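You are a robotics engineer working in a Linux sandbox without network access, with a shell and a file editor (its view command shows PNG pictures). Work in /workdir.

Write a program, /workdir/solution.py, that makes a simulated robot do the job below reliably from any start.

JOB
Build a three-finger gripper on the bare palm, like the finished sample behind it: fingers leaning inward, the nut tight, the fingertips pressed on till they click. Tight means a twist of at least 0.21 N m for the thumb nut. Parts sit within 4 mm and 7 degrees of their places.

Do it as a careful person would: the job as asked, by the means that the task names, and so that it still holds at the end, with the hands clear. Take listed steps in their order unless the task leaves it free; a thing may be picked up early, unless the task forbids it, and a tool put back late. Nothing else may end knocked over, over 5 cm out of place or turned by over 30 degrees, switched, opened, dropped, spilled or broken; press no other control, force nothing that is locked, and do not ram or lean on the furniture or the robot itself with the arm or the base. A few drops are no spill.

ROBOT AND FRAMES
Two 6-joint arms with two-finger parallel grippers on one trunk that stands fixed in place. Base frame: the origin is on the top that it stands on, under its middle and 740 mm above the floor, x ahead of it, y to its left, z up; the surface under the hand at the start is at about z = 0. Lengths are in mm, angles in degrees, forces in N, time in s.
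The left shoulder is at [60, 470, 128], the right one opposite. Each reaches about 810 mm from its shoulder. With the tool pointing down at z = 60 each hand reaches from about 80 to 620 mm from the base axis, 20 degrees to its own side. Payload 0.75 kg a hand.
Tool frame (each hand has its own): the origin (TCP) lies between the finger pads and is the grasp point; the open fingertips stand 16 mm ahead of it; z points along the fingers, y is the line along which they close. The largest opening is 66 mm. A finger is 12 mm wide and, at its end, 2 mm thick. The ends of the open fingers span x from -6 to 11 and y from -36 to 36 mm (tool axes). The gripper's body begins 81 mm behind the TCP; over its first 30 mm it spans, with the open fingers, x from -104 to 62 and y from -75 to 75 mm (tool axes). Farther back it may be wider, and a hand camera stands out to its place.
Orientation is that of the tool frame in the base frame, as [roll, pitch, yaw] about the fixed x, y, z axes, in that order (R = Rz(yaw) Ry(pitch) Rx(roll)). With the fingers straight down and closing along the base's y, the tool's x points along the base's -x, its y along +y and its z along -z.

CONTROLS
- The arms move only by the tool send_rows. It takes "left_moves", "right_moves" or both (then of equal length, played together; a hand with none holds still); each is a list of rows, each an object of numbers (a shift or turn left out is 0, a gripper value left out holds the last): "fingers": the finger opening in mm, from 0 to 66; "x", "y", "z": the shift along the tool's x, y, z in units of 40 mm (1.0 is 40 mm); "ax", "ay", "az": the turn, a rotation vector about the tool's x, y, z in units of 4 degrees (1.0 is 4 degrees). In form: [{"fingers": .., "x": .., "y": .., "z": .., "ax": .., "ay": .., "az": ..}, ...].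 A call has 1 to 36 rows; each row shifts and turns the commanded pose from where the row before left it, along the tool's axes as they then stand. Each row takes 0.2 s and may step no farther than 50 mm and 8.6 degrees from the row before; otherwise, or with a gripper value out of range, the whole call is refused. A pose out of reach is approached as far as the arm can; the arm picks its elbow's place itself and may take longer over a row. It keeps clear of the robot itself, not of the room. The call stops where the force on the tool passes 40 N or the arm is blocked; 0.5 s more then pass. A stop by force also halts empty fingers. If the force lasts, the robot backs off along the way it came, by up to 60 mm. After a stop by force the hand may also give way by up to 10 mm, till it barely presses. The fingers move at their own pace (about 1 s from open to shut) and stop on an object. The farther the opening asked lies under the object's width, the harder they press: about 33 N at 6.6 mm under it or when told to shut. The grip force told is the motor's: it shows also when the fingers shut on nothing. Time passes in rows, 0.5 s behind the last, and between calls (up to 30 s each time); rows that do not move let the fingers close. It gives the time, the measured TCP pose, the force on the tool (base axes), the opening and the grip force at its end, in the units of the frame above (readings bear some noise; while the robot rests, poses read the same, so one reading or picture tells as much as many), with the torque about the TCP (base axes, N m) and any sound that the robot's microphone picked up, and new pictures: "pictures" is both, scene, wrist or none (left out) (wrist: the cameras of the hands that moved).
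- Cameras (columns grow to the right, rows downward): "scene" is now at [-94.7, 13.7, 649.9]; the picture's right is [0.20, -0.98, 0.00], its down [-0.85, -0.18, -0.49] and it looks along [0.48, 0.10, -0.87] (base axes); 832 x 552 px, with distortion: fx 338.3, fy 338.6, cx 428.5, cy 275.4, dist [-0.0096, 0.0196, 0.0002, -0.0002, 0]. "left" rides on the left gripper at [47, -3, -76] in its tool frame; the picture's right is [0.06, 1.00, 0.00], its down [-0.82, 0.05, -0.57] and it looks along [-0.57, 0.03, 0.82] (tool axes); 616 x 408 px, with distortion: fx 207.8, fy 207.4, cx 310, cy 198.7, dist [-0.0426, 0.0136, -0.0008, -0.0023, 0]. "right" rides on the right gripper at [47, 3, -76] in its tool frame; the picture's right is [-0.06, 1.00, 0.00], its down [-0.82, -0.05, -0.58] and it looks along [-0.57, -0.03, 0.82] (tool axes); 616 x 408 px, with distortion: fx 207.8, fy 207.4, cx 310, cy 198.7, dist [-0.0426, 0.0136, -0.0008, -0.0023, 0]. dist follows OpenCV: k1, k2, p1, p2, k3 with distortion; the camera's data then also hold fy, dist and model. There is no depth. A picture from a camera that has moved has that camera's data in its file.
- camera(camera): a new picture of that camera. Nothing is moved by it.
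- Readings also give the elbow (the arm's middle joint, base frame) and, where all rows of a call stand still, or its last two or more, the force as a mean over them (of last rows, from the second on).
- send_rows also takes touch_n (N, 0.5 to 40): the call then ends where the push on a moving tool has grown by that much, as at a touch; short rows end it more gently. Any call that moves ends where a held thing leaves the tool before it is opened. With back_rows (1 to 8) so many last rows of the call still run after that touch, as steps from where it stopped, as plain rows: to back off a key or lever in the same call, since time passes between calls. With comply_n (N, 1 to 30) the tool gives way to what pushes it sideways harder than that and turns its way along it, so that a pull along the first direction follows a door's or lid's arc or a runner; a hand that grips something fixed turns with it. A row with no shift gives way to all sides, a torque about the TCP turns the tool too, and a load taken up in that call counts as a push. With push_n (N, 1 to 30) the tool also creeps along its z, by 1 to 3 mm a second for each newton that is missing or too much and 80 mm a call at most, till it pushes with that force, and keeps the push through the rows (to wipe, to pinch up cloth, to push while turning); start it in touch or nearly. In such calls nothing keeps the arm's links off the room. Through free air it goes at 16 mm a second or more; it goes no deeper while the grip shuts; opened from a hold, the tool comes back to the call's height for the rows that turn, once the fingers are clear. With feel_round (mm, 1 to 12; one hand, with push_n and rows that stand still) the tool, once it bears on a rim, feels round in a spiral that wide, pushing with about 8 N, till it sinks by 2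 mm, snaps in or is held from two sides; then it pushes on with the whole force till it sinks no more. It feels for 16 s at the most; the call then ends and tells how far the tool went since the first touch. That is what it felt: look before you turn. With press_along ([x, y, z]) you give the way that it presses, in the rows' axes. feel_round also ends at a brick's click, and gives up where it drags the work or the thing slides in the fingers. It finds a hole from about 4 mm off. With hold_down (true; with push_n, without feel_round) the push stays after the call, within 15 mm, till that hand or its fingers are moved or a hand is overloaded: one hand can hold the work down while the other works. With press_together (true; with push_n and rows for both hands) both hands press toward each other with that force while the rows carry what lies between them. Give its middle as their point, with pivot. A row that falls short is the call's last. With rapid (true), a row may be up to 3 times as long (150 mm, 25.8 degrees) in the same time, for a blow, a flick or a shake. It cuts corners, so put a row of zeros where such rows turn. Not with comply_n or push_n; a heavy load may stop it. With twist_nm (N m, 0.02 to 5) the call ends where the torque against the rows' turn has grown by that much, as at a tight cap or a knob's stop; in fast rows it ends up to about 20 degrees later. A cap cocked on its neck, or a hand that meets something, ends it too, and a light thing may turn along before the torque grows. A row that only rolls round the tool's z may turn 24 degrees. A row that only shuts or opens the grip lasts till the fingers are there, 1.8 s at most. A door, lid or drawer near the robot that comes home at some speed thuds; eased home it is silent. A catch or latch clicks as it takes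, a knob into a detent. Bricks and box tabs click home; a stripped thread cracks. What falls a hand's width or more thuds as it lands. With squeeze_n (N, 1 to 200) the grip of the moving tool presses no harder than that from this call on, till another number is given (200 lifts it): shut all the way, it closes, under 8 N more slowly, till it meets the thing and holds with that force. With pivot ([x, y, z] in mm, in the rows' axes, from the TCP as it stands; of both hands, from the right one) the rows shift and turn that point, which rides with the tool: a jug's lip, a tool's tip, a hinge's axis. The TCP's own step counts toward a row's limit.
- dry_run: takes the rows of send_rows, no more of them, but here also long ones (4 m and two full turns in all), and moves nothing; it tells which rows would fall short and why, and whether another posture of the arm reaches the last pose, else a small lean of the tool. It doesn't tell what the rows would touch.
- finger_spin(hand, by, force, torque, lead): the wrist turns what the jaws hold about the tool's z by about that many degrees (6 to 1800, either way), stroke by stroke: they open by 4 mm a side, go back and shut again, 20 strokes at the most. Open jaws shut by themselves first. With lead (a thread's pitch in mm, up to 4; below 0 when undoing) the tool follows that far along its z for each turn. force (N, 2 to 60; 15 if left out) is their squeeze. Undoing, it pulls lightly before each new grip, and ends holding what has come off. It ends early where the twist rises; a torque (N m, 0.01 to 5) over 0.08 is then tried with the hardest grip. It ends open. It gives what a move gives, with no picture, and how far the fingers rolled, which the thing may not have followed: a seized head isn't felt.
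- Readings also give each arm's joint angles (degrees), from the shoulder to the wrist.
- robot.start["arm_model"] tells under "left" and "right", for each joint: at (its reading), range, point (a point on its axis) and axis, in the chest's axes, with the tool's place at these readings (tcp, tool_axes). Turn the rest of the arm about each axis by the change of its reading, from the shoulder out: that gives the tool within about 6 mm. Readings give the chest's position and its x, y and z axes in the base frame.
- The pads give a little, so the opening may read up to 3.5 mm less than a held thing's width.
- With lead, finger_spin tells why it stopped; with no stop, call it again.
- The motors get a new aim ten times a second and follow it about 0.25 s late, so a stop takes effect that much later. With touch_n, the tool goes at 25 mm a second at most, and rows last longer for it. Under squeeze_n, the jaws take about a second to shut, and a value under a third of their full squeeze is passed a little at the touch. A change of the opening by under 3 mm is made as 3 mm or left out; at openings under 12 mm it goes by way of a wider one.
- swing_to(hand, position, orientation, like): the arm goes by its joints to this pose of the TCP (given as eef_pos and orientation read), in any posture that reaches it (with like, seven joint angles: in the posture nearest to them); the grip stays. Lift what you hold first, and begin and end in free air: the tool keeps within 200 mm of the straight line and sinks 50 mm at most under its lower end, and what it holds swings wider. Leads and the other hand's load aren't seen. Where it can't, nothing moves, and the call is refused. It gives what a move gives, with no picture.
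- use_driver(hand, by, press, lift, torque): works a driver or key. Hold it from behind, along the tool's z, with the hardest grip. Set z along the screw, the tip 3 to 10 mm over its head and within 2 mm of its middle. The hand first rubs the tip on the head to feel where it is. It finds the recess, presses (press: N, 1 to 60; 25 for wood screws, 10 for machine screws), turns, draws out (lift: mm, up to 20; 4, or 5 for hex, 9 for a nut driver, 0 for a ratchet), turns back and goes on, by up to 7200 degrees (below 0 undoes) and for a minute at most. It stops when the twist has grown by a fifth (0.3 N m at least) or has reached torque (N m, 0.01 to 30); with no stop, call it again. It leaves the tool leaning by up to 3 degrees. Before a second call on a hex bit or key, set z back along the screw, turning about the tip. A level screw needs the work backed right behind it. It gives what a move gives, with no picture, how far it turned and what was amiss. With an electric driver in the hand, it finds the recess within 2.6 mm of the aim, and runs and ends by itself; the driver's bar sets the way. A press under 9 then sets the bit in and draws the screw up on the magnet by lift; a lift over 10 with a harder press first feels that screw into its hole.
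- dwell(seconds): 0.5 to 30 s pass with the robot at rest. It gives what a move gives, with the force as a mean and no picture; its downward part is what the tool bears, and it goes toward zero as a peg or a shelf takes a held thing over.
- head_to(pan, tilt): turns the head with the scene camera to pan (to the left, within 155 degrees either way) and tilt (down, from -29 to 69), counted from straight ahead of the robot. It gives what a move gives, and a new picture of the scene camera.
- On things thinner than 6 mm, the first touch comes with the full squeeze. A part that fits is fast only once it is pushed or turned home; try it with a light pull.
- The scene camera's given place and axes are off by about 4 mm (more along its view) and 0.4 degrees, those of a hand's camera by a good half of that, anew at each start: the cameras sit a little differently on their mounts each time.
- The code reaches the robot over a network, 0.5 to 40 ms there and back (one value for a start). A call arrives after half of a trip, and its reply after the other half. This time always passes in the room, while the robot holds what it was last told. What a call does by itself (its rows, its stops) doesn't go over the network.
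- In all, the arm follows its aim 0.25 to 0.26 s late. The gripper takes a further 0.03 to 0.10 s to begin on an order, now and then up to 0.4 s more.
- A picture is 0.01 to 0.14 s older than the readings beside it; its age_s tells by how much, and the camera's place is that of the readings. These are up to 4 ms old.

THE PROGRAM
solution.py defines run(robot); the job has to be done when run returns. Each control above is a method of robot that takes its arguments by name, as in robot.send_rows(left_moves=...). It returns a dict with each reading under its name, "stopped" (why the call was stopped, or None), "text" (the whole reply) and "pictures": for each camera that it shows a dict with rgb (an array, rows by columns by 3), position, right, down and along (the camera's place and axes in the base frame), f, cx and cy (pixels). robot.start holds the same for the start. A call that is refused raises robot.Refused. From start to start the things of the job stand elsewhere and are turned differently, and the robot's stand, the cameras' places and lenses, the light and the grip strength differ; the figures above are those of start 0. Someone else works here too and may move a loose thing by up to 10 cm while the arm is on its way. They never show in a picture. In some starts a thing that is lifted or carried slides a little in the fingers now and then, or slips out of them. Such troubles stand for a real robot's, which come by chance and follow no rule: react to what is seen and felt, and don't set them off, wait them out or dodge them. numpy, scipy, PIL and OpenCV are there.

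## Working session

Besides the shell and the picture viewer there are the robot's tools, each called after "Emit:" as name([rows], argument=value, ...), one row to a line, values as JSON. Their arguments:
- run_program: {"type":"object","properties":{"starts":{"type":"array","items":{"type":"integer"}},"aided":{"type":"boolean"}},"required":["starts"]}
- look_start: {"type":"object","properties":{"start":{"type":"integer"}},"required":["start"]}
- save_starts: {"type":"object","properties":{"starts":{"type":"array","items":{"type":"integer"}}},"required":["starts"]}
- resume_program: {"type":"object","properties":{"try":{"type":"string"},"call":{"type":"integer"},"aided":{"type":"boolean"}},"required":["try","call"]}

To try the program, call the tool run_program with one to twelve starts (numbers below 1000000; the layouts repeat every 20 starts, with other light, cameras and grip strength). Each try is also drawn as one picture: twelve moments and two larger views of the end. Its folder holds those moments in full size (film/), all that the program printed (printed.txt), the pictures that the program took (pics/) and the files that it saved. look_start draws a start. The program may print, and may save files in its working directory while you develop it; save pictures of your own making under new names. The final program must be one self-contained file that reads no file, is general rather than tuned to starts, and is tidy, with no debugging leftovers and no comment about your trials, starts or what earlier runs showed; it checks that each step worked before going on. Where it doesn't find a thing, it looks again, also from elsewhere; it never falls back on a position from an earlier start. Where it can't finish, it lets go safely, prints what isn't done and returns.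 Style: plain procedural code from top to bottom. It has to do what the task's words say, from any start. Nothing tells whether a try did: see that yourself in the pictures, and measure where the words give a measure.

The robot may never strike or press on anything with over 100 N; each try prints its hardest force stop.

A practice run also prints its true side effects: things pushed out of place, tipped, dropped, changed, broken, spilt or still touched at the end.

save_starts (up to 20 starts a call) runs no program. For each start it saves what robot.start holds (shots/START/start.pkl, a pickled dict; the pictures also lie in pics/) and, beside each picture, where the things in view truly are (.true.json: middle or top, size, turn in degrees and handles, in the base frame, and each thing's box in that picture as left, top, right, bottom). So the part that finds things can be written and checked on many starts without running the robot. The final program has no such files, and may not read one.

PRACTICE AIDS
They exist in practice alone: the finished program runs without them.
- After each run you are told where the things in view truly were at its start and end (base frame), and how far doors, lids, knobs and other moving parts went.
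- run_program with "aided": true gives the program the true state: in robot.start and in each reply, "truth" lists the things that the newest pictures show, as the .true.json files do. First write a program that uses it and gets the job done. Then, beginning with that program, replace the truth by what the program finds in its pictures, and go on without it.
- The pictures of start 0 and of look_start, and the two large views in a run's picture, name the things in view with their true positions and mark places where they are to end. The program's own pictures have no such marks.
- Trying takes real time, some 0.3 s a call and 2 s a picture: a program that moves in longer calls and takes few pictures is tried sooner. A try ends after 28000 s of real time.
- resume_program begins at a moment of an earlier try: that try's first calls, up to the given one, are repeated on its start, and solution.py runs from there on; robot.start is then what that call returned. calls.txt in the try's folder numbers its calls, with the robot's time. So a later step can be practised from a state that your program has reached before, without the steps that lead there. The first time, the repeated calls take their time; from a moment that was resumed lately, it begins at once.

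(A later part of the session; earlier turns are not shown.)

```bash
cd /workdir; grep -l "feel_round" -r dev runs/*/calls.txt 2>/dev/null | head -20; ls dev dev/keep; cat dev/show.sh; cat dev/pic.py | head -40; sed -n 1,200p dev/x_trace.py
```

```text
dev:
cal1.pkl
cal1.py
cal2.py
core.py
core.sh
ed.py
fitgeo.py
g_fi.py
g_fi2.py
g_jaw.py
g_kn.py
g_palm.py
g_rd.py
geo.py
keep
kin.py
lib.py
mk.sh
mkx.py
mont.py
mounts.pkl
pic.py
plot.py
rel.py
runs
show.sh
sum.py
t1.py
t118.py
t_base.py
t_cal.py
t_close.py
t_flip.py
t_flip2.py
t_hole.py
t_k.py
t_lean.py
t_m.py
t_m2.py
t_ng.py
t_ng2.py
t_plan.py
t_probe.py
t_probe2.py
t_probe3.py
t_probe4.py
t_rests.py
t_s.py
t_scene.py
t_sends.py
t_tipfit.py
t_tipgrip.py
t_tips.py
x_all.py
x_bias.py
x_cal.py
x_cap.py
x_cock.py
x_common.py
x_drop.py
x_ident.py
x_kn.py
x_nut.py
x_nut2.py
x_probe.py
x_servo.py
x_trace.py
xhead.py

dev/keep:
s1
s1_182.pkl
s1_out.txt
src_before_027
src_run021
src_run022
src_run023
src_run025
src_run027
#!/bin/bash
# show.sh run from to
awk -v a=$2 -v b=$3 '$1>=a && $1<=b' /workdir/runs/${1/_/_start}/out.txt | grep -v "stops so far.*N$" | grep -Ev "${4:-nudge|track palm}" | sed -E 's/survey stand[^;]*; sample[^;]*;/survey/; s/ +/ /g; s/\[ /[/g' | cut -c1-${5:-200}
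#!/usr/bin/env python3
"""pic.py run:call[:x0,y0,x1,y1] ... -> /tmp/m.png  (nearest picture at or before a tracer call; or run:fNNN[:name] for overlays)"""
import sys,glob,json,cv2,numpy as np,re,os
def pic_at(d,n):
    if isinstance(n,str) and n[0]=='p': return glob.glob(d+'/pics/%03d_*.png'%int(n[1:]))[0],int(n[1:])
    n=int(n)
    fs=sorted(glob.glob(d+'/pics/*.png'),key=lambda f:int(f.split('/')[-1].split('_')[0])); fs=[f for f in fs if not f.split('/')[-1].startswith('000')]
    c=[int(l) for l in open(d+'/picmap.txt')][:len(fs)]
    i=max(j for j in range(len(fs)) if c[j]<=n); return fs[i],c[i]
def rundir(s): 
    a,b=s.split('_') if 'start' not in s else (s,None)
    return '/workdir/runs/'+(s if b is None else a+'_start'+b)
if __name__=='__main__':
    ims=[]
    for a in sys.argv[1:]:
        p=a.split(':'); d=rundir(p[0])
        if p[1][0]=='f':
            for f in sorted(glob.glob(d+'/'+p[1]+'*'+(p[2] if len(p)>2 else '')+'*.jpg')): ims.append(cv2.imread(f))
            continue
        f,c=pic_at(d,p[1]); im=cv2.imread(f); print(a,f.split('/')[-1],c)
        if len(p)>2: x0,y0,x1,y1=map(int,p[2].split(',')); im=im[y0:y1,x0:x1]
        elif 'scene' in f: im=im[40:400,170:700]
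        ims.append((255*(im/255.)**0.7).astype(np.uint8)); 
        H=int(os.environ.get('H',300)); ims[-1]=cv2.resize(ims[-1],(int(im.shape[1]*H/im.shape[0]),H),interpolation=cv2.INTER_CUBIC if H>im.shape[0] else cv2.INTER_AREA)
        cv2.putText(ims[-1],'%s:%d'%(p[0][-3:],c),(4,16),0,0.5,(255,255,255),1)
    H=int(os.environ.get('H',300)); ims=[cv2.resize(i,(int(i.shape[1]*H/i.shape[0]),H),interpolation=cv2.INTER_AREA) for i in ims]
    rows=[[]]
    for i in ims:
        if sum(j.shape[1] for j in rows[-1])+i.shape[1]>1400: rows.append([])
        rows[-1].append(i)
    W=max(sum(j.shape[1] for j in r) for r in rows)
    cv2.imwrite('/tmp/m.png',np.vstack([np.pad(np.hstack(r),((0,0),(0,W-sum(j.shape[1] for j in r)),(0,0))) for r in rows]))


# ================= development tracer (not part of the final program)
import pickle, time, os, sys
np.set_printoptions(suppress=True, precision=2, linewidth=220)
_T = Record(out=None, n=0, depth=0, cell=None, pics=0, last=None, truth=[], keys=0, t0=time.time())
def log(*a):
    if _T.out is None: _T.out = open("out.txt", "w")
    print("%3d" % _T.n + " " * _T.depth, *[round(float(x), 2) if isinstance(x, (float, np.floating)) else x for x in a], file=_T.out, flush=True)
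class Spy:
    def __init__(self, robot): self._r = robot; self.start = robot.start; self.Refused = robot.Refused
    def __getattr__(self, name):
        f = getattr(self._r, name)
        def call(**k):
            _T.n += 1
            if _T.n > 1250 or time.time() - _T.t0 > 2500: log("WATCHDOG"); raise SystemExit("watchdog")
            r = f(**k); _T.last = r
            if r.get("pictures"): print(_T.n, file=open("picmap.txt", "a"))
            if r.get("pictures") and r.get("truth"): _T.truth = r["truth"]["things"] if isinstance(r["truth"], dict) else r["truth"]
            if "heard" in r["text"] and not _T.keys: _T.keys = 1; log("keys", [(a, b) for a, b in r.items() if "heard" in a or "sound" in a])
            notes = [l for l in r["text"].split("\n") if l and not any(l.startswith(p) for p in ("left_", "right_", "clock", "chest", "head pan", "truth")) and "picture" not in l.lower()[:12]]
            notes = [l for l in notes if any(w in l.lower() for w in ("click", "thud", "crack", "sound", "heard", "stop", "slip", "left the", "felt", "roll", "twist", "short"))]
            notes = [l for l in notes if "stops so far" not in l]
            if notes: log("   >>", name, {a: b for a, b in k.items() if "moves" not in a}, " | ".join(notes)[:500])
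            return r
        return call
_KIND = {'gripper palm': 'palm', 'clamp plate': 'plate', 'knuckle': 'knuckle', 'gripper finger': 'finger', 'thumb nut': 'nut', 'rubber fingertip': 'tip', 'finger holder': 'holder'}
_MID = {'palm': (0, 0, 48), 'plate': (0, 0, 11), 'knuckle': (-8, 0, 19), 'finger': (-3.5, 0, 49), 'nut': (0, 0, 7.5), 'tip': (0, 0, 13.5), 'holder': (0, 0, 12)}
def true_of(thing):
    m = place(thing.pose, _MID[thing.kind])
    c = [t for t in _T.truth if _KIND.get(t["name"]) == thing.kind]
    return min(c, key=lambda t: norm(np.array(t["centre"]) - m)) if c else None
def err_of(thing):
    t = true_of(thing)
    return place(thing.pose, _MID[thing.kind]) - t["centre"] if t else np.full(3, np.nan)
def _snap(view, groups, others, name):
    U = [project(view, visible_edges(view, b, others)[:, :3]) for b in groups]
    A = np.vstack(U + [project(view, place(b[0][1], b[0][0].corners)) for b in groups])
    x0, y0 = np.clip(A.min(0) - 20, 0, view.size - 40).astype(int); x1, y1 = np.clip(A.max(0) + 20, 40, view.size).astype(int)
    x1, y1 = max(x1, x0 + 40), max(y1, y0 + 40)
    s = 480 / max(x1 - x0, y1 - y0)
    im = cv2.resize((255 * (view.rgb[y0:y1, x0:x1, ::-1] / 255.) ** 0.75).astype(np.uint8), None, fx=s, fy=s, interpolation=cv2.INTER_CUBIC)
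    for u, col in zip(U, itertools.cycle([(0, 0, 255), (0, 255, 255)])):
        for p in u: cv2.circle(im, tuple(np.round(((p - [x0, y0] + 0.5) * s - 0.5) * 8).astype(int)), 7, col, -1, cv2.LINE_AA, 3)
    cv2.putText(im, "%d %s" % (_T.n, name), (4, 16), 0, 0.5, (255, 255, 255), 1)
    _T.pics += 1
    cv2.imwrite("f%03d_%03d_%s.jpg" % (_T.n, _T.pics, name), im)
def _wrap(name, after=None, before=None, quiet=False):
    f = globals()[name]
    def g(*a, **k):
        pre = before(*a, **k) if before else None
        if not quiet: _T.depth += 1
        try:
            r = f(*a, **k)
        except Trouble as e:
            if not getattr(e, "seen", 0): log("TROUBLE in", name, ":", e); e.seen = 1
            raise
        finally:
            if not quiet: _T.depth -= 1
        if after: after(r, pre, *a, **k)
        return r
    globals()[name] = g
def _state(cell):
    arms = {s: {k: v for k, v in vars(a).items() if k not in ("robot", "held", "grasp")} for s, a in cell.arms.items()}
    idx = lambda t: next((i for i, o in enumerate(cell.things) if o is t), None)
    for s, a in cell.arms.items():
        arms[s]["held"] = idx(a.held); arms[s]["grasp"] = a.grasp
    return dict(n=_T.n, arms=arms, things=[(t.kind, t.pose, idx(t.on)) for t in cell.things], fast=[t.fast for t in cell.things], scene_error=cell.scene_error,
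                extra={k: v for k, v in vars(cell).items() if k not in ("robot", "arms", "things", "palm", "scene_error")})
def checkpoint(cell): pickle.dump(_state(cell), open("state%03d.pkl" % _T.n, "wb"))
def restore(robot, st):
    cell = Record(robot=robot, scene_error=st["scene_error"], **st["extra"]); _T.n = st["n"]
    cell.things = [make_thing(k, p) for k, p, _ in st["things"]]
    for t, (_, _, on) in zip(cell.things, st["things"]): t.on = None if on is None else cell.things[on]
    cell.arms = {s: Record(robot=robot, **a) for s, a in st["arms"].items()}
    for a in cell.arms.values(): a.held = None if a.held is None else cell.things[a.held]
    for t, f in zip(cell.things, st["fast"]): t.fast = f
    cell.palm = of_kind(cell, "palm")[0]; _T.cell = cell
    return cell
def _tr(r, pre, cell, view, thing, doubt, reach, yaws=(0,)):
    if view.size[0] > 700 and r.share > 0.5: return
    log("track", thing.kind, "share %.2f amt %.0f cover %.2f" % (r.share, r.amount, r.cover), np.r_[(r.pose - thing.pose)[:3, 3], to_step(r.change)[3:]])
    g = with_load(cell, thing); _snap(view, [moved(bodies_of(g), r.change)], all_but(cell, g), thing.kind)
_wrap("track", _tr, quiet=True)
def _sg(r, pre, arm, view):
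    v = Record(**{**vars(view), "hand": view.hand[:2]}); b = [(arm.held.shape, arm.held.pose)]
    f = fit_edges(v, b, [], arm.held.pose, [1e-3] * 6, reaches=(1.5,))
    log("grip", "share %.2f amt %.0f" % (f.share, f.amount), "change", to_step(arm.grip @ inv(pre))[[0, 2, 4]], "vs plan", to_step(arm.grip @ arm.grasp.pose), "open", arm.opening); _snap(v, [b], [], "grip")
_wrap("see_grip", _sg, lambda arm, view: arm.grip, quiet=True)
def _sb(r, pre, cell, carry):
    if _T.truth:
        R = tool_pose(carry.arm)[:3, :3].T
        log("relerr", carry.seat.kind, R @ (err_of(carry.arm.held) - err_of(carry.seat.host)), "host", R @ err_of(carry.seat.host))
_wrap("see_both", _sb, quiet=True)
_wrap("see_nut", lambda r, pre, cell, arm, nut: log("nut height", r, "palm", cell.palm.pose[:2, 3], heading(cell.palm.pose[:2, 0]), true_of(nut) and true_of(nut)["centre"]), quiet=True)
_wrap("roll", lambda r, pre, arm, d: log("roll", round(d), "twist", "%.3f" % arm.twist, "q6", arm.q[5], "open", arm.opening, "F", arm.force, "off", (tool_pose(arm) - over_stud(_T.cell, arm, 0))[:3, 3]), quiet=True)
_wrap("calibrate_mount", lambda r, pre, arm, view: log("mount", *r), quiet=True)
_wrap("make_cell", lambda r, pre, robot: setattr(_T, "cell", r), quiet=True)
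_wrap("stroke", lambda r, pre, cell, arm, h, tw: log("STROKE", h, "TIGHT" if is_tight(tw) else ""))
def _nd(r, pre, arm, goal, point): sys._getframe(2).f_code.co_name == "lower" or log("nudge", pre, "->", miss_of(arm, goal, point), "F", arm.force)
_wrap("nudge", _nd, lambda arm, goal, point: miss_of(arm, goal, point)[:3], quiet=True)
_wrap("solve_biases", lambda r, pre, cell, *a: log("misfit", r, np.r_[cell.arms["left"].bias, cell.arms["right"].bias]), quiet=True)
def _pl(r, pre, cell, things, seats):
    if r.cost == np.inf: return log("TROUBLE in plan : nothing")
    log("plan", r.thing.kind, r.side, "pitch", r.grasp.pitch, "w", r.grasp.width, "cost", r.cost, "from", r.start[:3, 3], "to", r.end[:3, 3], "seat" if r.seat else "RELAY", "tilt %.0f>%.0f" % (angle_between(r.start[:3, 2], UP), angle_between(r.end[:3, 2], UP)), "%.1fs" % (time.process_time() - pre), "real %.0fs" % (time.time() - _T.t0))
_wrap("plan", _pl, lambda cell, *a: (checkpoint(cell), time.process_time())[1])
def _sv(r, pre, cell): log("survey", "; ".join("%s%s %.0f %.0f %.0f/%.0f" % (t.kind, "*" if t.on else "", *t.pose[:2, 3], heading(t.pose[:2, 0]), angle_between(t.pose[:3, 2], UP)) for t in cell.things[3:]))
_wrap("survey", _sv)
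def _fs(r, pre, cell, view, thing, seat):
    log("seatfit", thing.kind, "share %.2f cover %.2f" % (r.share, r.cover), r.off, r.sits); _snap(view, [[(thing.shape, r.pose)]], all_but(cell, [thing]), "seat")
_wrap("fit_seat", _fs, quiet=True)
def _cs(r, pre, cell, arm, thing, seat): log("SEATED", thing.kind, true_of(thing) and (true_of(thing)["centre"], true_of(thing)["tilt"]))
_wrap("check_seated", _cs)
_wrap("lower", lambda r, pre, carry, h: log("lower", round(h, 1), "at", offset_from_seat(carry), "rot", miss_of(carry.arm, over_seat(carry, 0), np.zeros(3))[3:], "F", carry.arm.force), quiet=True)
for _n in ("pick", "mount", "put_down", "calibrate", "line_up", "let_go", "tighten", "press_home", "back_off", "inspect", "look_around", "examine", "shove"):
    if _n in globals(): _wrap(_n, before=(lambda n: lambda *a, **k: log(n))(_n))
_wrap("travel", quiet=True)
def _fl(r, pre, cell, arm, thing):
    v = _T.view; f = fit_edges(v, bodies_of([thing]), all_but(cell, [thing]), thing.pose, [1e-3] * 6, reaches=(1.5,))
    log("first", thing.kind, "share %.2f" % f.share, middle_of(thing).round(), "tilt %.0f" % angle_between(thing.pose[:3, 2], UP))
    if not thing.on and thing.pose[2, 2] < 0.95 or pre[2, 2] < 0.95: _snap(v, [bodies_of([thing])], all_but(cell, [thing]), "first")
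_wrap("first_look", _fl, lambda cell, arm, thing: thing.pose, quiet=True)
_wrap("wrist_view", lambda r, pre, *a, **k: setattr(_T, "view", r), quiet=True)
_wrap("approach", lambda r, pre, *a: r or log("TROUBLE in approach : replan"))
_SENDS = []
def _sd(r, pre, arm, aims, **o):
    _SENDS.append(dict(n=_T.n, side=arm.side, q0=pre[0], a0=pre[1], aims=[joints(arm, a) for a in aims], q1=arm.q, F=arm.force, held=arm.held and arm.held.kind, o=o))
_wrap("send", _sd, lambda arm, aims, **o: (arm.q, joints(arm, arm.aim)), quiet=True)
_run = run
def run(robot):
    try: _run(Spy(robot))
    finally: pickle.dump(_SENDS, open("sends.pkl", "wb")); log("END real %.0fs" % (time.time() - _T.t0), "clock", _T.last and _T.last.get("clock"))
def _tt(cell, seat): return [(t["name"][-6:], t["centre"], t["tilt"]) for t in _T.truth if t["centre"][2] > 100 and norm(np.array(t["centre"][:2]) - seat_pose(seat)[:2, 3]) < 25]
_wrap("leave_tip", lambda r, pre, cell, carry, push: log("LEFT TIP fast", carry.thing.fast, "push", push, "click", carry.arm.clicked, _tt(cell, carry.seat)))
_wrap("push_tip", lambda r, pre, carry, rim: log("pushed", *r, "rim", rim), quiet=True)
_wrap("seize", lambda r, pre, arm, thing, grasp: thing.kind == "tip" and log("seized", arm.side, "pitch", grasp.pitch, "y", tool_pose(arm)[:3, 1], "was", thing.squeezed, "open", arm.opening), quiet=True)
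```

```bash
cd /workdir; dev/show.sh 030_187 684 800 "send_rows" 220 | head -90; ls runs/030_start187 runs/030_start187/film
```

```text
684 pushed [-0.41 1.25 7.23] 28.1 rim 9.0
684 let_go
687 track palm share 0.82 amt 261 cover 0.72 [0.43 0.54 -0.42 0.13 -0.19 -0.12]
687 seatfit tip share 0.21 cover 0.06 [0.02 -0.52 -0.53 -0.12 -0.15 -0. ] False
687 LEFT TIP fast False push 28.1 click False [('finger', [137.0, 110.0, 115.0], 0)]
687 press_home
691 track palm share 0.80 amt 480 cover 0.71 [1.6 2.31 0.28 -0.08 -0.68 -0.1 ]
694 nudge [-0.09 0.07 -5.98] -> [0.29 -0.16 -0.28 0.21 -0.23 0.07] F [0.8 -5. 1.5]
695 nudge [0.34 -0.16 -5.28] -> [-0.75 -0.58 0.2 0.53 0.26 0.07] F [1.3 -3.5 0.8]
698 TROUBLE in seize : the jaws shut to 7 mm on the tip
698 back_off
703 survey palm 153 69 117/0; plate* 153 69 117/0; knuckle* 127 28 -123/0; knuckle* 131 113 117/0; knuckle* 202 67 -3/0; nut* 153 69 117/0; holder 293 -235 107/1; finger* 202 68 -3/0; finger* 131 113 117/1; finger* 126 2
703 examine
706 track tip share 0.90 amt 36 cover 0.82 [-1.88 -2.26 -0.05 0.3 0.05 -1.78]
706 first tip share 0.89 [257. -24. 11.] tilt 90
706 plan tip right pitch 90 w 22.0 cost 17.49 from [257.86 -37.2 11.03] to [210.56 -69.44 11. ] RELAY tilt 90>90 18.1s real 1020s
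710 track tip share 0.87 amt 41 cover 0.81 [0.94 1.72 2.93 -1.32 -0.16 -1.29]
710 first tip share 0.87 [258. -22. 14.] tilt 92
710 pick
712 track tip share 0.71 amt 48 cover 0.78 [0.24 0.24 0.06 -0.52 -0.03 0.13]
714 nudge [-0.45 0.01 -3.77] -> [-0.47 0.1 1.78 0.01 -0.28 0.34] F [0.1 0.9 2.4]
715 nudge [-0.45 -0.09 -3.22] -> [-0.72 -0.42 0.95 -0. -0.09 -0.38] F [0.6 0.7 2. ]
716 seized right pitch 90 y [-1. -0.08 -0. ] was [0. 0. 1.] open 19.6
718 grip share 0.62 amt 34 change [-1.01 1.26 -0.65] vs plan [-0.6 0.08 0.33 -0. -0.64 0.13] open 19.6
718 put_down
720 grip share 0.74 amt 40 change [-0.17 0.48 -1.14] vs plan [-0.78 -0.04 0.8 -0. -1.78 0.14] open 19.6
722 nudge [0.14 0.36 -8.82] -> [0.47 1.19 -0.51 0.27 -0.06 0.42] F [-2. -2.1 7.2]
722 let_go
724 examine
728 track tip share 0.96 amt 36 cover 0.77 [1.66 -5.97 -0.04 0.28 -0.21 3.12]
728 first tip share 0.95 [221. -67. 11.] tilt 90
728 plan tip left pitch 45 w 22.0 cost 10.9 from [211.75 -76.59 11.06] to [135.41 102.47 154.66] seat tilt 90>1 27.6s real 1093s
731 track tip share 0.94 amt 42 cover 0.44 [-0.75 1.35 3.99 -2.83 2.92 -2.64]
731 first tip share 0.93 [220. -66. 14.] tilt 95
731 pick
733 track tip share 0.94 amt 47 cover 0.33 [-0.14 -0.53 -0.04 0.01 0. 0.19]
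735 nudge [-1.8 -4.66 -3.79] -> [0.33 0.48 -0.46 0.06 0.05 0.41] F [-1.9 3.9 1.5]
736 nudge [-2.34 -2.27 -3.67] -> [-0.93 -0.87 0.31 -0.19 -0.35 -0.06] F [-1.7 4.7 2.1]
737 nudge [-0.93 -0.87 0.31] -> [-0.97 0.15 0.1 0.04 -0.12 -0.24] F [-0.2 2.9 3.4]
738 seized left pitch 45 y [0.72 -0.69 0. ] was [0. 0. 1.] open 20.2
740 grip share 0.83 amt 29 change [-0.3 -0.17 -0.89] vs plan [-0.76 0. 0.2 -0.22 -0.78 -0.23] open 20.0
740 mount
742 line_up
743 grip share 0.81 amt 28 change [0.02 0.35 0.2 ] vs plan [-0.73 0.06 0.55 -0.32 -0.58 -0.32] open 20.0
743 track palm share 0.75 amt 183 cover 0.56 [0.72 0.31 -0.71 0.14 -0.2 0.08]
743 relerr tip [0.49 0.6 1.61] host [2. 2.62 3.44]
746 lower 20.2 at [0.73 -0.33 19.44] rot [-0.12 0.1 0.15] F [0.7 0.4 2.2]
747 lower 16 at [-0.25 -0.38 15.36] rot [-0.03 -0.34 -0.14] F [-0.1 -1.2 2.2]
748 grip share 0.86 amt 38 change [0.22 -0.4 -0.75] vs plan [-0.52 0.06 0.14 -0.39 -1.34 -0.4 ] open 21.0
748 track palm share 0.76 amt 227 cover 0.58 [0.07 0.1 0.12 -0.02 0.06 0.14]
748 relerr tip [0.29 0.61 0.73] host [2.03 2.62 3.26]
749 lower 12 at [-0.68 0.92 12.39] rot [0.02 -0.01 0.13] F [-0.6 -0.4 1.6]
750 lower 11 at [-0.18 -0.08 10.81] rot [-0.04 -0.05 0.01] F [0.9 -0.6 1.6]
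750 BIAS 2.0 -1.0 1.79
751 lower 16 at [-1.15 0.39 13.66] rot [-0.34 -0.46 -0.09] F [-2.2 2.7 -1.3]
752 lower 12 at [-0.03 0.47 13.43] rot [-0.27 0.01 0.15] F [-1. 3.2 -0.5]
753 lower 10.4 at [1.91 -1.36 10.25] rot [-0.28 0.13 0.18] F [-2.9 2.9 -1.1]
754 lower 7.3 at [0.87 -1.04 7.36] rot [-0.92 -0.54 0.6 ] F [-1.7 1. -0.3]
755 lower 4.4 at [0.77 -1.25 6.5 ] rot [-0.13 -0.49 0.97] F [-0.6 -0.8 3.3]
756 lower 2.5 at [0.25 -3.79 6.02] rot [0.46 -1.18 -0.03] F [0.8 -1.7 10. ]
757 lower 2.0 at [0.51 -2.72 5.52] rot [0.54 -1.37 -0.05] F [0.3 -2. 15.6]
758 lower 1.5 at [0.88 -1.38 5.75] rot [0.42 -0.81 0.06] F [3.2 -2.3 17.7]
759 lower 1.8 at [0.1 -1.42 5.59] rot [0.3 -0.13 0.09] F [2.9 -3. 22.2]
760 pushed [0.1 -1.42 5.59] 22.2 rim 7.0
760 let_go
763 track palm share 0.77 amt 340 cover 0.63 [-0.13 -0.7 -0.05 -0.05 -0.06 -0.15]
763 seatfit tip share 0.24 cover 0.00 [-0.27 0.05 0.46 0.03 -0.1 0.01] False
763 LEFT TIP fast False push 22.2 click False [('finger', [137.0, 110.0, 115.0], 0)]
763 press_home
766 track palm share 0.77 amt 444 cover 0.64 [-0.06 -0.96 -0.03 -0.23 0.21 0.32]
769 nudge [-0.51 -0.17 -7.23] -> [-1.16 -0.44 1.16 0.45 -0.07 -0.34] F [0.3 -4.7 0.7]
770 nudge [-1.1 -0.46 -3.84] -> [-0.62 -0.62 0.66 0.59 -0.07 -0.14] F [1.3 -3.5 1.9]
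773 TROUBLE in seize : the jaws shut to 8 mm on the tip
773 back_off
778 survey palm 154 68 118/0; plate* 153 68 118/0; knuckle* 128 27 -123/0; knuckle* 131 111 118/0; knuckle* 202 66 -2/0; nut* 153 68 118/0; holder 293 -235 107/1; finger* 203 67 -3/0; finger* 131 112 118/1; finger* 127 2
778 plan tip left pitch 0 w 22.0 cost 0.81 from [278.01 242.37 0. ] to [135.78 101.58 153.89] seat tilt 0>1 4.4s real 1192s
781 track tip share 0.38 amt 15 cover 0.71 [3.74 3.04 -0. 0.02 -0.05 0. ]
781 first tip share 0.87 [281. 241. 11.] tilt 90
781 TROUBLE in approach : replan
781 plan tip left pitch 60 w 22.0 cost 13.28 from [291.3 248.98 11.03] to [135.78 101.58 153.89] seat tilt 90>1 21.9s real 1221s
784 track tip share 0.69 amt 31 cover 0.63 [-0.3 -0.24 -0.03 -0.82 1.16 -2.79]
784 first tip share 0.71 [279. 241. 12.] tilt 87
784 pick
786 track tip share 0.62 amt 33 cover 0.68 [-0.28 -0.02 0.32 -0.14 0.23 0.56]
788 nudge [2.79 1.31 -3.86] -> [-0.87 -0.92 1.4 0.07 0.04 -0.15] F [0.1 -0.2 2.1]
789 nudge [0.93 0.36 -3.09] -> [0.82 -0.29 1.1 0.15 0.09 -0.11] F [0.2 0.3 1.6]
790 seized left pitch 60 y [-0.58 0.81 0. ] was [0. 0. 1.] open 19.8
792 grip share 0.87 amt 29 change [-1.02 -0.26 0.26] vs plan [-1.95 0.07 -1.02 0.13 0.24 0.22] open 19.8
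792 mount
793 line_up
runs/030_start187:
calls.txt
f387_001_tip.jpg
f389_002_tip.jpg
f396_003_grip.jpg
f399_004_grip.jpg
f399_005_palm.jpg
f403_006_grip.jpg
f403_007_palm.jpg
f486_008_grip.jpg
f486_009_palm.jpg
f491_010_grip.jpg
f491_011_palm.jpg
f527_012_palm.jpg
f527_013_seat.jpg
f530_014_tip.jpg
f532_015_tip.jpg
f540_016_grip.jpg
f543_017_grip.jpg
f543_018_palm.jpg
f548_019_grip.jpg
f548_020_palm.jpg
f585_021_palm.jpg
f585_022_seat.jpg
f588_023_tip.jpg
f590_024_tip.jpg
f598_025_grip.jpg
f601_026_grip.jpg
f601_027_palm.jpg
f606_028_grip.jpg
f606_029_palm.jpg
f687_030_palm.jpg
f687_031_seat.jpg
f691_032_palm.jpg
f706_033_tip.jpg
f706_034_first.jpg
f710_035_tip.jpg
f710_036_first.jpg
f712_037_tip.jpg
f718_038_grip.jpg
f720_039_grip.jpg
f728_040_tip.jpg
f728_041_first.jpg
f731_042_tip.jpg
f731_043_first.jpg
f733_044_tip.jpg
f740_045_grip.jpg
f743_046_grip.jpg
f743_047_palm.jpg
f748_048_grip.jpg
f748_049_palm.jpg
f763_050_palm.jpg
f763_051_seat.jpg
f766_052_palm.jpg
f781_053_tip.jpg
f781_054_first.jpg
f784_055_tip.jpg
f784_056_first.jpg
f786_057_tip.jpg
f792_058_grip.jpg
f794_059_grip.jpg
f794_060_palm.jpg
f799_061_grip.jpg
f799_062_palm.jpg
f864_063_grip.jpg
f864_064_palm.jpg
f869_065_grip.jpg
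f869_066_palm.jpg
f937_067_grip.jpg
f949_068_tip.jpg
f949_069_first.jpg
film
film.png
out.txt
picmap.txt
pics
printed.txt
sends.pkl
solution.py
state384.pkl
state484.pkl
state527.pkl
state585.pkl
state706.pkl
state728.pkl
state778.pkl
state781.pkl
state862.pkl
state946.pkl

runs/030_start187/film:
00_0s.png
01_46s.png
02_87s.png
03_151s.png
04_243s.png
05_335s.png
06_523s.png
07_673s.png
08_828s.png
09_1015s.png
10_1144s.png
11_1325s.png
```

```bash
cd /workdir; H=330 python3 dev/pic.py 030_187:f792 030_187:f794 030_187:f799 030_187:f864:grip 030_187:f869 030_187:f949:first; dev/show.sh 030_187 790 812 "send_rows" 200
```

```text
790 seized left pitch 60 y [-0.58 0.81 0. ] was [0. 0. 1.] open 19.8
792 grip share 0.87 amt 29 change [-1.02 -0.26 0.26] vs plan [-1.95 0.07 -1.02 0.13 0.24 0.22] open 19.8
792 mount
793 line_up
794 grip share 0.73 amt 24 change [0.06 0.01 -0.08] vs plan [-1.89 0.13 -1.01 0.26 0.16 0.45] open 19.8
794 track palm share 0.88 amt 204 cover 0.58 [-0.17 2.04 -0.22 0.69 -0.22 -0.42]
794 relerr tip [4.49 0.86 -1.15] host [1.05 3.14 3.97]
797 lower 21.4 at [-0.99 -0.03 20.71] rot [-0.03 0.1 0.28] F [0.4 0.6 1.7]
798 lower 16 at [-0.68 -0.11 15.49] rot [0.19 0.31 0.27] F [-0.2 0.1 1.2]
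799 grip share 0.82 amt 28 change [-0.14 0.13 0.19] vs plan [-2.03 0.12 -0.87 0.35 0.35 0.6 ] open 19.8
799 track palm share 0.88 amt 215 cover 0.56 [0.04 -0.1 0.19 -0.09 0. 0.09]
799 relerr tip [4.44 0.31 -0.64] host [1.12 3.07 4.12]
800 lower 12 at [-0.12 -0.56 13.44] rot [0.15 0.2 0.04] F [-0.4 -0.5 2.2]
800 BIAS 2.91 0.45 -1.76
801 lower 16 at [0.45 -0.65 15.46] rot [0.55 -0.09 -0.63] F [0. -0.9 2. ]
802 lower 12 at [-0.4 -0.07 14.89] rot [0.7 -0.49 -0.36] F [-0.9 -0.1 4.3]
803 lower 11.9 at [-0.93 -1.15 14.69] rot [0.39 -0.51 -0.23] F [-1.3 2.4 7.5]
804 pushed [-0.93 -1.15 14.69] 7.5 rim 7.0
805 lower 21.7 at [0.49 2.09 18.02] rot [-0.6 -0.63 0.74] F [-2.6 0.8 -2.6]
806 lower 17.7 at [-0.7 1.14 17.71] rot [-0.63 -0.52 0.95] F [-1.4 2. -0.6]
807 lower 14.7 at [0.17 0.27 15.52] rot [-1.21 0.16 0.55] F [-0.2 3.3 -1.7]
808 lower 12.5 at [0.87 -1.48 14.95] rot [0.06 -0.15 -0.24] F [3.1 -2.6 4.2]
809 lower 11.9 at [0.03 -0.35 14.71] rot [0.99 -0.36 -0.28] F [3.3 -3.5 8.1]
810 pushed [0.03 -0.35 14.71] 8.1 rim 7.29
811 lower 21.7 at [1. 1.75 19.45] rot [-0.32 -0.78 0.17] F [-2.1 0.9 -1. ]
812 lower 17.7 at [-0.31 1.89 19.09] rot [-0.51 -0.27 0.82] F [-1.4 1.3 -0.7]
```

View /tmp/m.png

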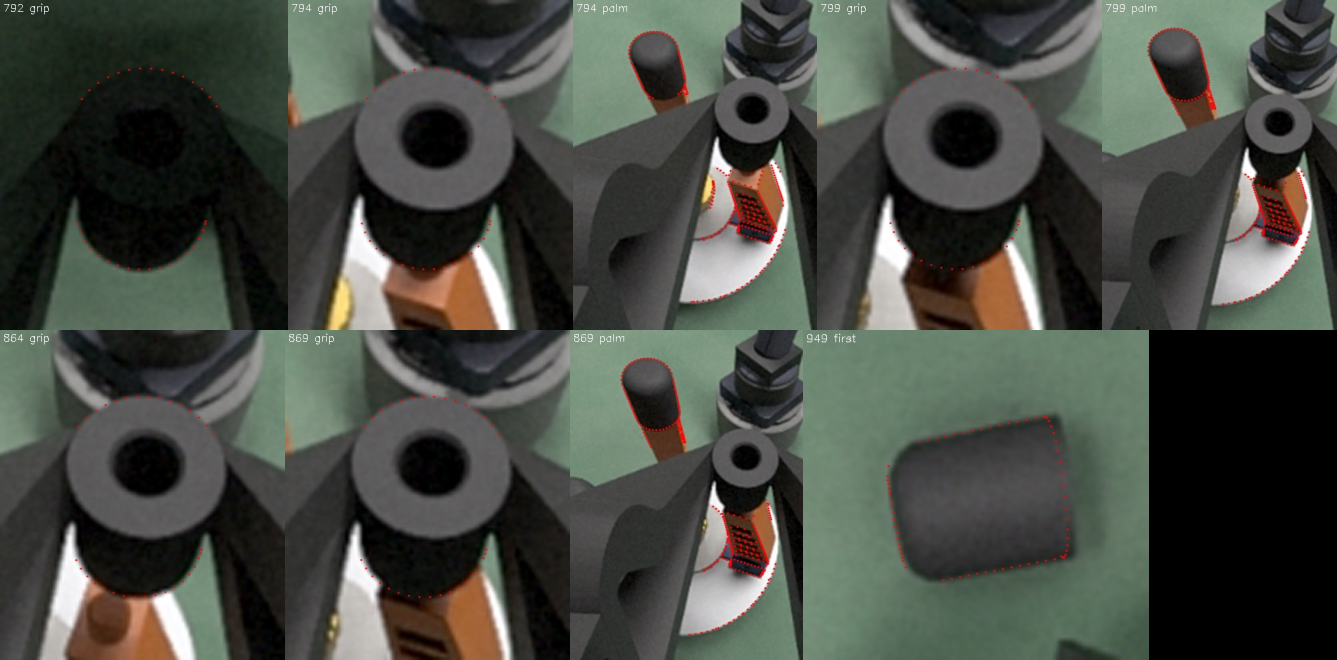

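```bash
cd /workdir; cat src/b_shapes.py src/e_search.py
```

```text
# ---------------------------------------------------------------- shapes

def block(x0, x1, half_y, z0, z1):
    corners = ((x0, -half_y), (x1, -half_y), (x1, half_y), (x0, half_y))
    return np.array([[x, y, z] for z in (z0, z1) for x, y in corners], float)


def ring(radius, z, count=24, x=0.0):
    """Edge samples round a level circle. A sample is a point and the piece of edge that it stands for."""
    a = np.linspace(0, 2 * np.pi, count, endpoint=False)
    spokes = radius * np.c_[np.cos(a), np.sin(a), 0 * a]
    return np.c_[spokes + [x, 0, z], np.cross([0, 0, a[1]], spokes)]


def lathe(*profile, x=0.0):
    """Corners of a convex round body with the profile (radius, z), ..."""
    return np.vstack([ring(radius, z, 20, x)[:, :3] for radius, z in profile])


def line(a, b, spacing=2.5):
    """Edge samples along a straight edge."""
    a, b = np.array(a, float), np.array(b, float)
    count = max(1, int(norm(b - a) / spacing))
    along = (np.arange(count)[:, None] + 1) / (count + 1)
    return np.c_[a + along * (b - a), np.tile((b - a) / count, (count, 1))]


def outline(corners, spacing=2.5):
    return np.vstack([line(a, b, spacing) for a, b in zip(corners, np.roll(corners, -1, axis=0))])


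def prism_edges(corners, spacing=2.5):
    low, high = np.split(corners, 2)
    return np.vstack([outline(low, spacing), outline(high, spacing)] + [line(a, b, spacing) for a, b in zip(low, high)])


def place_edges(pose, edges):
    return np.c_[place(pose, edges[:, :3]), edges[:, 3:] @ pose[:3, :3].T]


def planes_of(corners):
    return np.unique(np.round(ConvexHull(corners).equations, 5), axis=0)


def make_shape(solids, edges=(), rounds=(), marks=(), domes=(), spacing=5.0, colour=None, sides=(), period=360):
    """A body made of convex solids.

    Rounds are upright cylinders (radius, z0, z1, x) whose flanks show as edges. Marks are a face's normal and
    the edges in that face. Domes are rounded upper rims (radius, z, rounding), which show only in outline.
    Sides are the directions that can point down when the body has fallen over. Turned by the period about its z,
    it looks the same.
    """
    planes = [planes_of(solid) for solid in solids]
    skin = list(solids)
    for solid, faces in zip(solids, planes):
        axes = [np.linspace(a, b, int((b - a) / spacing) + 2) for a, b in zip(solid.min(0), solid.max(0))]
        grid = np.stack(np.meshgrid(*axes), -1).reshape(-1, 3)
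        depth = (grid @ faces[:, :3].T + faces[:, 3]).max(1)
        skin.append(grid[(depth < 0.01) & (depth > -0.8 * spacing)])
    corners = np.vstack(solids)
    middle = (corners.min(0) + corners.max(0)) / 2
    rests = []
    for down in ((0, 0, -1), *sides):
        rest = turn("y", angle_between(down, -UP)) @ turn("z", -heading(down))
        rests.append(shift(*-place(rest, middle)[:2], -place(rest, corners)[:, 2].min()) @ rest)
    return Record(solids=solids, planes=planes, edges=np.vstack([np.zeros((0, 6)), *edges]), rounds=rounds, marks=marks,
                  domes=domes, skin=np.vstack(skin), corners=corners, middle=middle, colour=colour, rests=rests, period=period,
                  radius=norm(corners - middle, axis=1).max())


PALM_TOP = 58.0
STUD_TOP = 96.0
PEG_X = -12.0
BLADE = shift(-5.4, 0, 54) @ turn("y", -10.4)
# Turned end for end or round its length, a part may look nearly the same.
LOOK_ALIKES = {"finger": [BLADE @ turn("y", end) @ turn("z", side) @ inv(BLADE) for end in (0, 180) for side in (0, 90, 180, 270)],
               "tip": [np.eye(4), shift(z=27) @ turn("x", 180)],
               "nut": [np.eye(4), shift(z=20) @ turn("x", 180)]}


def palm_shape():
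    half = [(19.2, 8.05), (35.3, 8.05), (35.3, 13.1), (61.7, 13.1)]
    pocket = [[x, -y, PALM_TOP] for x, y in half] + [[x, y, PALM_TOP] for x, y in half[::-1]]
    edges = [ring(69, PALM_TOP, 110), ring(69, PALM_TOP - 11.5, 40)]
    edges += [outline(place(turn("z", a), pocket), 3.2) for a in (0, 120, 240)]
    solids = [lathe((69, 38), (69, PALM_TOP)), lathe((52, 0), (52, 38)), lathe((4, PALM_TOP), (4, STUD_TOP))]
    return make_shape(solids, edges, [(4, PALM_TOP, STUD_TOP - 2, 0)], spacing=7, colour="grey", period=120)


def knuckle_shape():
    body, toe = block(-11.85, 11.85, 11.8, 0.2, 37.8), block(-27.9, -11, 6.8, 0.2, 11.3)
    toe_edges = prism_edges(toe)
    edges = [prism_edges(body), toe_edges[toe_edges[:, 0] < -13], outline(block(-7.8, 7.8, 5.9, 0, 37.8)[4:], 2)]
    sides = [(0, 1, 0), (0, -1, 0), (1, 0, 0), (-26.5, 0, 16.1), (0, 0, 1)]
    return make_shape([body, toe], edges, colour="blue", sides=sides)


def finger_shape():
    def ends(z, inset=0.0):
        rise = max(0.0, z - 24.8) / 65.4
        return -12.2 - 6.7 * rise + inset, 12.2 - 17.3 * rise - inset

    def face(y, heights, inset=0.0):
        return [[ends(z, inset)[0], y, z] for z in heights] + [[ends(z, inset)[1], y, z] for z in heights[::-1]]

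    half = 9.0
    tenon, foot = block(-6.7, 6.7, 4.5, 0, 19), block(*ends(18), half, 18, 24.8)
    blade = np.array(face(-half, (24.8, 89.2)) + face(half, (24.8, 89.2)))
    tenon_edges = prism_edges(tenon)
    edges = [tenon_edges[tenon_edges[:, 2] < 17], ring(3.3, 98, 12, PEG_X), ring(4.3, 96.7, 12, PEG_X)]
    edges += [outline(np.array(face(y, (18, 24.8, 89.2))), 3) for y in (-half, half)]
    edges += [line([x, -half, z], [x, half, z]) for z in (18, 89.2) for x in ends(z)]
    windows = [((0, y, 0), np.vstack([outline(np.array(face(y, (z, z + 7.45), 2.8)), 4) for z in 25.4 + 10.55 * np.arange(5)]))
               for y in (-half, half)]
    sides = [(0, 1, 0), (0, -1, 0), (65.4, 0, 17.3), (-72.2, 0, -6.7)]
    peg = lathe((4.3, 89), (4.3, 96.7), (3.3, 98), x=PEG_X)
    return make_shape([tenon, foot, blade, peg], edges, [(4.3, 89.2, 96.7, PEG_X)], windows, colour="orange", sides=sides)


SHAPES = {
    "palm": palm_shape(),
    "knuckle": knuckle_shape(),
    "finger": finger_shape(),
    "plate": make_shape([lathe((29, 0), (29, 5.4)), lathe((11.9, 5), (11.9, 22))],
                        [ring(29, 5.4, 60), ring(11.9, 22, 28), ring(11.9, 5.4, 28), ring(4.6, 22, 16), ring(29, 0, 30)],
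                        [(11.9, 5.4, 22, 0)], colour="white", sides=[(0, 0, 1), (16.6, 0, 17.1)], period=0),
    "nut": make_shape([lathe((14.8, 5), (14.8, 15)), lathe((7.5, 0), (7.5, 6))],
                      [ring(14.8, 15, 40), ring(14.8, 5, 40), ring(4.9, 15, 16), ring(7.5, 0, 20)],
                      [(14.8, 5, 15, 0), (7.5, 0, 5, 0)], [(-UP, ring(7.5, 5, 20)), (-UP, ring(4.1, 0, 16))],
                      colour="brass", sides=[(0, 0, 1), (1, 0, 0)], period=0),
    "tip": make_shape([lathe((11, 0), (11, 22), (9.6, 25.1), (6, 26.7))], [ring(11, 0.5, 40)], [(11, 0.5, 22, 0)],
                      [(-UP, ring(5, 0, 20))], [(11, 26.5, 4.6)], colour="black", sides=[(1, 0, 0), (0, 0, 1)], period=0),
    "holder": make_shape([block(-85, 85, 28, 0, 24)], [prism_edges(block(-85, 85, 28, 0, 24), 6)], spacing=8,
                         colour="laden", period=180),
    "stand": make_shape([block(-88, 88, 88, 0, 40)], [prism_edges(block(-88, 88, 88, 0, 40), 8)], spacing=12,
                        colour="wood", period=0),
    "sample": make_shape([lathe((54, 40), (54, 78)), lathe((71, 78), (71, 100), (52, 228))], spacing=10),
    "base": make_shape([lathe((118, 0), (118, 20)), lathe((72, 0), (72, 160)), block(-290, 0, 62, 0, 70)], spacing=20),
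    "mast": make_shape([lathe((55, 0), (55, 48)), block(-42, 42, 38, 48, 108),
                        place(shift(z=90) @ turn("y", -24), block(-24, 24, 22, 0, 520))], spacing=12),
}

# One jaw, with y counted outward from its gripping face; its mirror image; and the rest of the hand.
JAW = np.array([[x, y, z] for z, xs, ys in ((16.5, (-1.6, 8.2), (0, 2.2)), (-14, (-12.5, 14.5), (1.5, 15)),
                                            (-44, (-25, 28), (4, 27)), (-81, (-24, 26), (6, 27)))
                for x in xs for y in ys], float)
JAW_EDGES = np.vstack([line((8.2, 0, 16), (-1.6, 0, 16), 1.5), line((-2.5, 0.25, 13.5), (-19, 4.8, -32), 2),
                       line((8.5, 2.8, 14.5), (13.7, 13.8, -11.3), 2)])
JAWS = {side: make_shape([JAW * [1, side, 1]], [JAW_EDGES * [1, side, 1, 1, side, 1]], spacing=8) for side in (1, -1)}
HAND = make_shape([block(-30, 30, 78, -125, -81), block(-106, 0, 26, -135, -81), block(20, 64, 12, -95, -64),
                   block(-35, 35, 35, -225, -110)], spacing=15)




# ---------------------------------------------------------------- finding things

ORDER = ("knuckle", "plate", "nut", "finger", "tip")
WANTED = {"stand": 1, "palm": 1, "plate": 1, "knuckle": 3, "nut": 1, "holder": 1, "finger": 3, "tip": 3}
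# Half the thickness of each kind's blob, and the share of its outline that its colour fills from afar.
GIRTH = {"stand": 35, "palm": 62, "plate": 26, "knuckle": 13, "nut": 13, "holder": 24, "finger": 10, "tip": 9}
FILL = {"stand": 0.35, "palm": 0.8, "plate": 0.85, "knuckle": 0.72, "nut": 0.72, "holder": 0.75, "finger": 0.7, "tip": 0.5}
SLOTS = [shift(x, 0, 6) for x in (-55, 0, 55)]
# The things on which a fallen part can come to rest, and the heights of their tops.
TOPS = {"holder": 24.0, "palm": PALM_TOP}


def make_thing(kind, pose, on=None, views=()):
    """A thing in the cell: on the table or on the thing that carries it, and fast once screwed or pressed home.

    Its views are those that have shown it since it last moved; squeezed is the line along which a tip was last held.
    """
    return Record(kind=kind, shape=SHAPES[kind], pose=pose, on=on, views=list(views), fast=False, examined=False,
                  squeezed=UP)


def bodies_of(things):
    return [(thing.shape, thing.pose) for thing in things]


def without(things, some):
    return [thing for thing in things if not any(thing is other for other in some)]


def middle_of(thing):
    return place(thing.pose, thing.shape.middle)


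def on_table(thing):
    """Whether the thing rests on the table alone, and neither leans nor lies on something."""
    rest = at_rest(thing.kind, thing.pose)
    return abs((middle_of(thing) - place(rest, thing.shape.middle))[2]) < 4 and angle_between(rest[:3, 2], thing.pose[:3, 2]) < 7


def has_fallen(thing):
    return not thing.on and not (thing.pose[2, 2] > 0.95 and on_table(thing))


def leanings(kind):
    """Ways in which a part may lean on something, with its lowest corner at the height 0."""
    ways, tilts = (0, 90, 180) if kind == "knuckle" else (0,), (25, 45, 60, 78) if kind == "finger" else (22, 45)
    poses = [turn("y", tilt) @ turn("z", way) for way in ways for tilt in tilts]
    return [shift(z=-lowest([(SHAPES[kind], pose)])) @ pose for pose in poses]


def poses_behind(view, pixel, shape, rests, level):
    """The poses, in one of these rests at that level, in which the shape's middle shows in the pixel."""
    poses = []
    for rest in rests:
        middle = place(rest, shape.middle)
        spot = at_height(view, pixel, level + middle[2])
        yaws = np.arange(0, shape.period or 1, 10 if shape.radius > 60 else 20) if abs(rest[2, 2]) > 0.99 else range(0, 360, 20)
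        poses += [shift(*spot) @ turn("z", yaw) @ shift(*-middle) @ rest for yaw in yaws]
    return poses


def seeds(view, kind, things, level=0.0):
    """Pixels in the middle of unexplained blobs on the mat that are about as thick as that kind, best first."""
    shape = SHAPES[kind]
    mat = cv2.morphologyEx((view.colours["green"] > 0.5).astype(np.uint8), cv2.MORPH_OPEN, np.ones((9, 9), np.uint8))
    if not mat.any():
        return []
    table = cv2.fillConvexPoly(np.zeros_like(mat), cv2.convexHull(cv2.findNonZero(mat)), 1)
    blobs = (view.colours[shape.colour] > 0.5) * table * (1 - silhouette(view, bodies_of(things) + view.hand, 1))
    blobs = cv2.morphologyEx(blobs, cv2.MORPH_CLOSE, np.ones((3, 3), np.uint8))
    depth = cv2.GaussianBlur(cv2.distanceTransform(blobs, cv2.DIST_L2, 5), (0, 0), 1)
    _, labels, stats, _ = cv2.connectedComponentsWithStats(blobs)
    ranked = []
    for row, column in np.argwhere((depth > 1.2) & (depth == cv2.dilate(depth, np.ones((7, 7), np.uint8)))):
        pixel = np.array([column, row], float)
        spot = at_height(view, pixel, level + shape.middle[2])
        thickness = depth[row, column] / span(view, shift(*spot), GIRTH[kind])
        if 0.3 < thickness < 1.8 and norm(spot[:2]) < 800:
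            expected = silhouette(view, [(shape, shift(*spot[:2], level))]).sum() + 1
            ranked.append((abs(np.log(thickness)) + abs(np.log(stats[labels[row, column], 4] / expected)), pixel))
    return [pixel for oddness, pixel in sorted(ranked, key=lambda pair: pair[0]) if oddness < 4]


def is_over(top, point, margin):
    return gap(bodies_of([top]), np.array([[*point[:2], TOPS[top.kind] - 1]])) < margin


def alike(kind, pose):
    """The poses in which the thing would look and lie the same."""
    return [pose @ turn("z", yaw) for yaw in range(0, 360, SHAPES[kind].period or 15)]


def at_rest(kind, pose):
    """The nearest pose in which the thing rests on the table."""
    shape = SHAPES[kind]
    pose, rest = max(itertools.product(alike(kind, pose), shape.rests), key=lambda pair: pair[0][2, :3] @ pair[1][2, :3])
    return shift(*place(pose, shape.middle)[:2]) @ turn("z", heading((pose @ inv(rest))[:2, 0])) @ rest


def fit_alike(view, kind, pose, others, askew):
    """The best fit of this pose and of those that look like it."""
    shape = SHAPES[kind]
    poses = [pose @ change for change in LOOK_ALIKES.get(kind, [np.eye(4)])]
    guesses = [[(shape, pose if askew else at_rest(kind, pose))] for pose in poses]
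    doubt = (6, 6, 5, 5, 5, 6) if askew else (6, 6, 0.3, 0.4, 0.4, 6)
    return best_fit(view, guesses, others, doubt, 2 + int(min(10, span(view, pose, 4))), keep=len(guesses))


def strangeness(view, body, things):
    """The share of the body's surroundings that is neither the mat nor a known thing."""
    around = silhouette(view, [body], 5) > silhouette(view, [body, *bodies_of(things), *view.hand], 1)
    return (1 - view.colours["green"][around]).sum() / (around.sum() + 20)


def fit_blob(view, pixel, kind, things, top=None, askew=False):
    """The pose of a thing of that kind, on the table or the top, that best explains the blob at the pixel.

    One that is askew must be borne by something.
    """
    shape, others = SHAPES[kind], bodies_of(without(things, [top]))
    rests = (shape.rests if top or not askew else []) + (leanings(kind) if askew else [])
    poses = poses_behind(view, pixel, shape, rests, TOPS[top.kind] if top else 0)
    reach = min(60, 4 + int(span(view, poses[0], max(shape.radius / 2, shape.radius - GIRTH[kind]))))
    doubt = (15, 15, 8, 8, 8, 12) if askew else (15, 15, 0.5, 0.3, 0.3, 12)
    fit = best_fit(view, [[(shape, pose)] for pose in poses], others, doubt, reach, keep=8 if askew else 5)
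    if kind in LOOK_ALIKES:
        fit = fit_alike(view, kind, fit.pose, others, askew)
    fit.belief = min(1, fit.cover / FILL[kind]) - fit.spill + fit.share - 0.15 * askew
    fit.belief -= max(0, strangeness(view, (shape, fit.pose), things) - 0.3) if kind in ORDER else 0
    borne = gap(bodies_of(things), place(fit.pose, shape.skin)) < 10 and lowest([(shape, fit.pose)]) > -10
    if gap(bodies_of(things), place(fit.pose, shape.middle)[None]) < 0 or askew and not borne:
        fit.belief = 0
    return fit


def times_refuted(refuted, pose, shape):
    return sum(norm(place(pose, shape.middle) - spot) < 15 for spot in refuted)


def search(view, kind, things, count, tops=(), refuted=()):
    """The fits of up to that many things of a kind, on the table or on the tops, besides the things already known.

    A fit is believed less for each time that a near look has found nothing at its spot.
    """
    found, tried = [], np.zeros(view.size[::-1], np.uint8)
    pixels = seeds(view, kind, things)[:4 * count + 6]
    for top in tops:
        on_top = seeds(view, kind, without(things, [top]), TOPS[top.kind])
        pixels += [pixel for pixel in on_top if is_over(top, at_height(view, pixel, TOPS[top.kind]), 5)][:3]
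    for pixel in pixels:
        if tried[int(pixel[1]), int(pixel[0])] or sum(fit.belief > 1.65 for fit in found) >= count:
            continue
        known = things + [make_thing(kind, fit.pose) for fit in found]
        behind = [top for top in tops if is_over(top, at_height(view, pixel, TOPS[top.kind] + 10), 35)]
        fits = [fit_blob(view, pixel, kind, known)] + [fit_blob(view, pixel, kind, known, top, True) for top in behind]
        if tops and gap(bodies_of(known), at_height(view, pixel, 20)[None]) < SHAPES[kind].radius:
            fits.append(fit_blob(view, pixel, kind, known, None, True))
        for fit in fits:
            fit.belief -= 0.1 * times_refuted(refuted, fit.pose, SHAPES[kind]) ** 2
        most = 1 + max(fit.amount for fit in fits)
        fit = max(fits, key=lambda fit: fit.belief + (fit.belief > 0) * (fit.support + 0.4 * fit.amount / most))
        if fit.cover > (0.35 if tops else 0.6) * FILL[kind] and fit.spill < 0.4 and fit.belief > 1.2:
            found.append(fit)
            tried |= silhouette(view, [(SHAPES[kind], fit.pose)], 1)
    return sorted(found, key=lambda fit: -fit.belief)[:count]


def fingers_in(view, holder, things):
    """The fingers that stand in the holder's slots. Each must show also where no other finger could."""
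    shape, others = SHAPES["finger"], bodies_of(things)
    rows = [[(shape, holder.pose @ slot @ turn("z", way)) for slot in SLOTS] for way in (0, 180)]
    fit = best_fit(view, rows, others, (2, 2, 1, 0.3, 0.3, 2), 3)
    row = moved(min(rows, key=lambda row: angle_between(row[0][1][:3, 0], fit.pose[:3, 0])), fit.change)
    found = []
    for number, body in enumerate(row):
        whole = silhouette(view, [body]) > silhouette(view, view.hand, 1)
        own = whole > silhouette(view, row[:number] + row[number + 1:], 1)
        parts = [part for part in (whole, own, own > silhouette(view, bodies_of([holder]))) if part.sum() > 20]
        if parts and min(view.colours["orange"][part].mean() for part in parts) > 0.4:
            found.append(make_thing("finger", body[1], holder))
    return found
```

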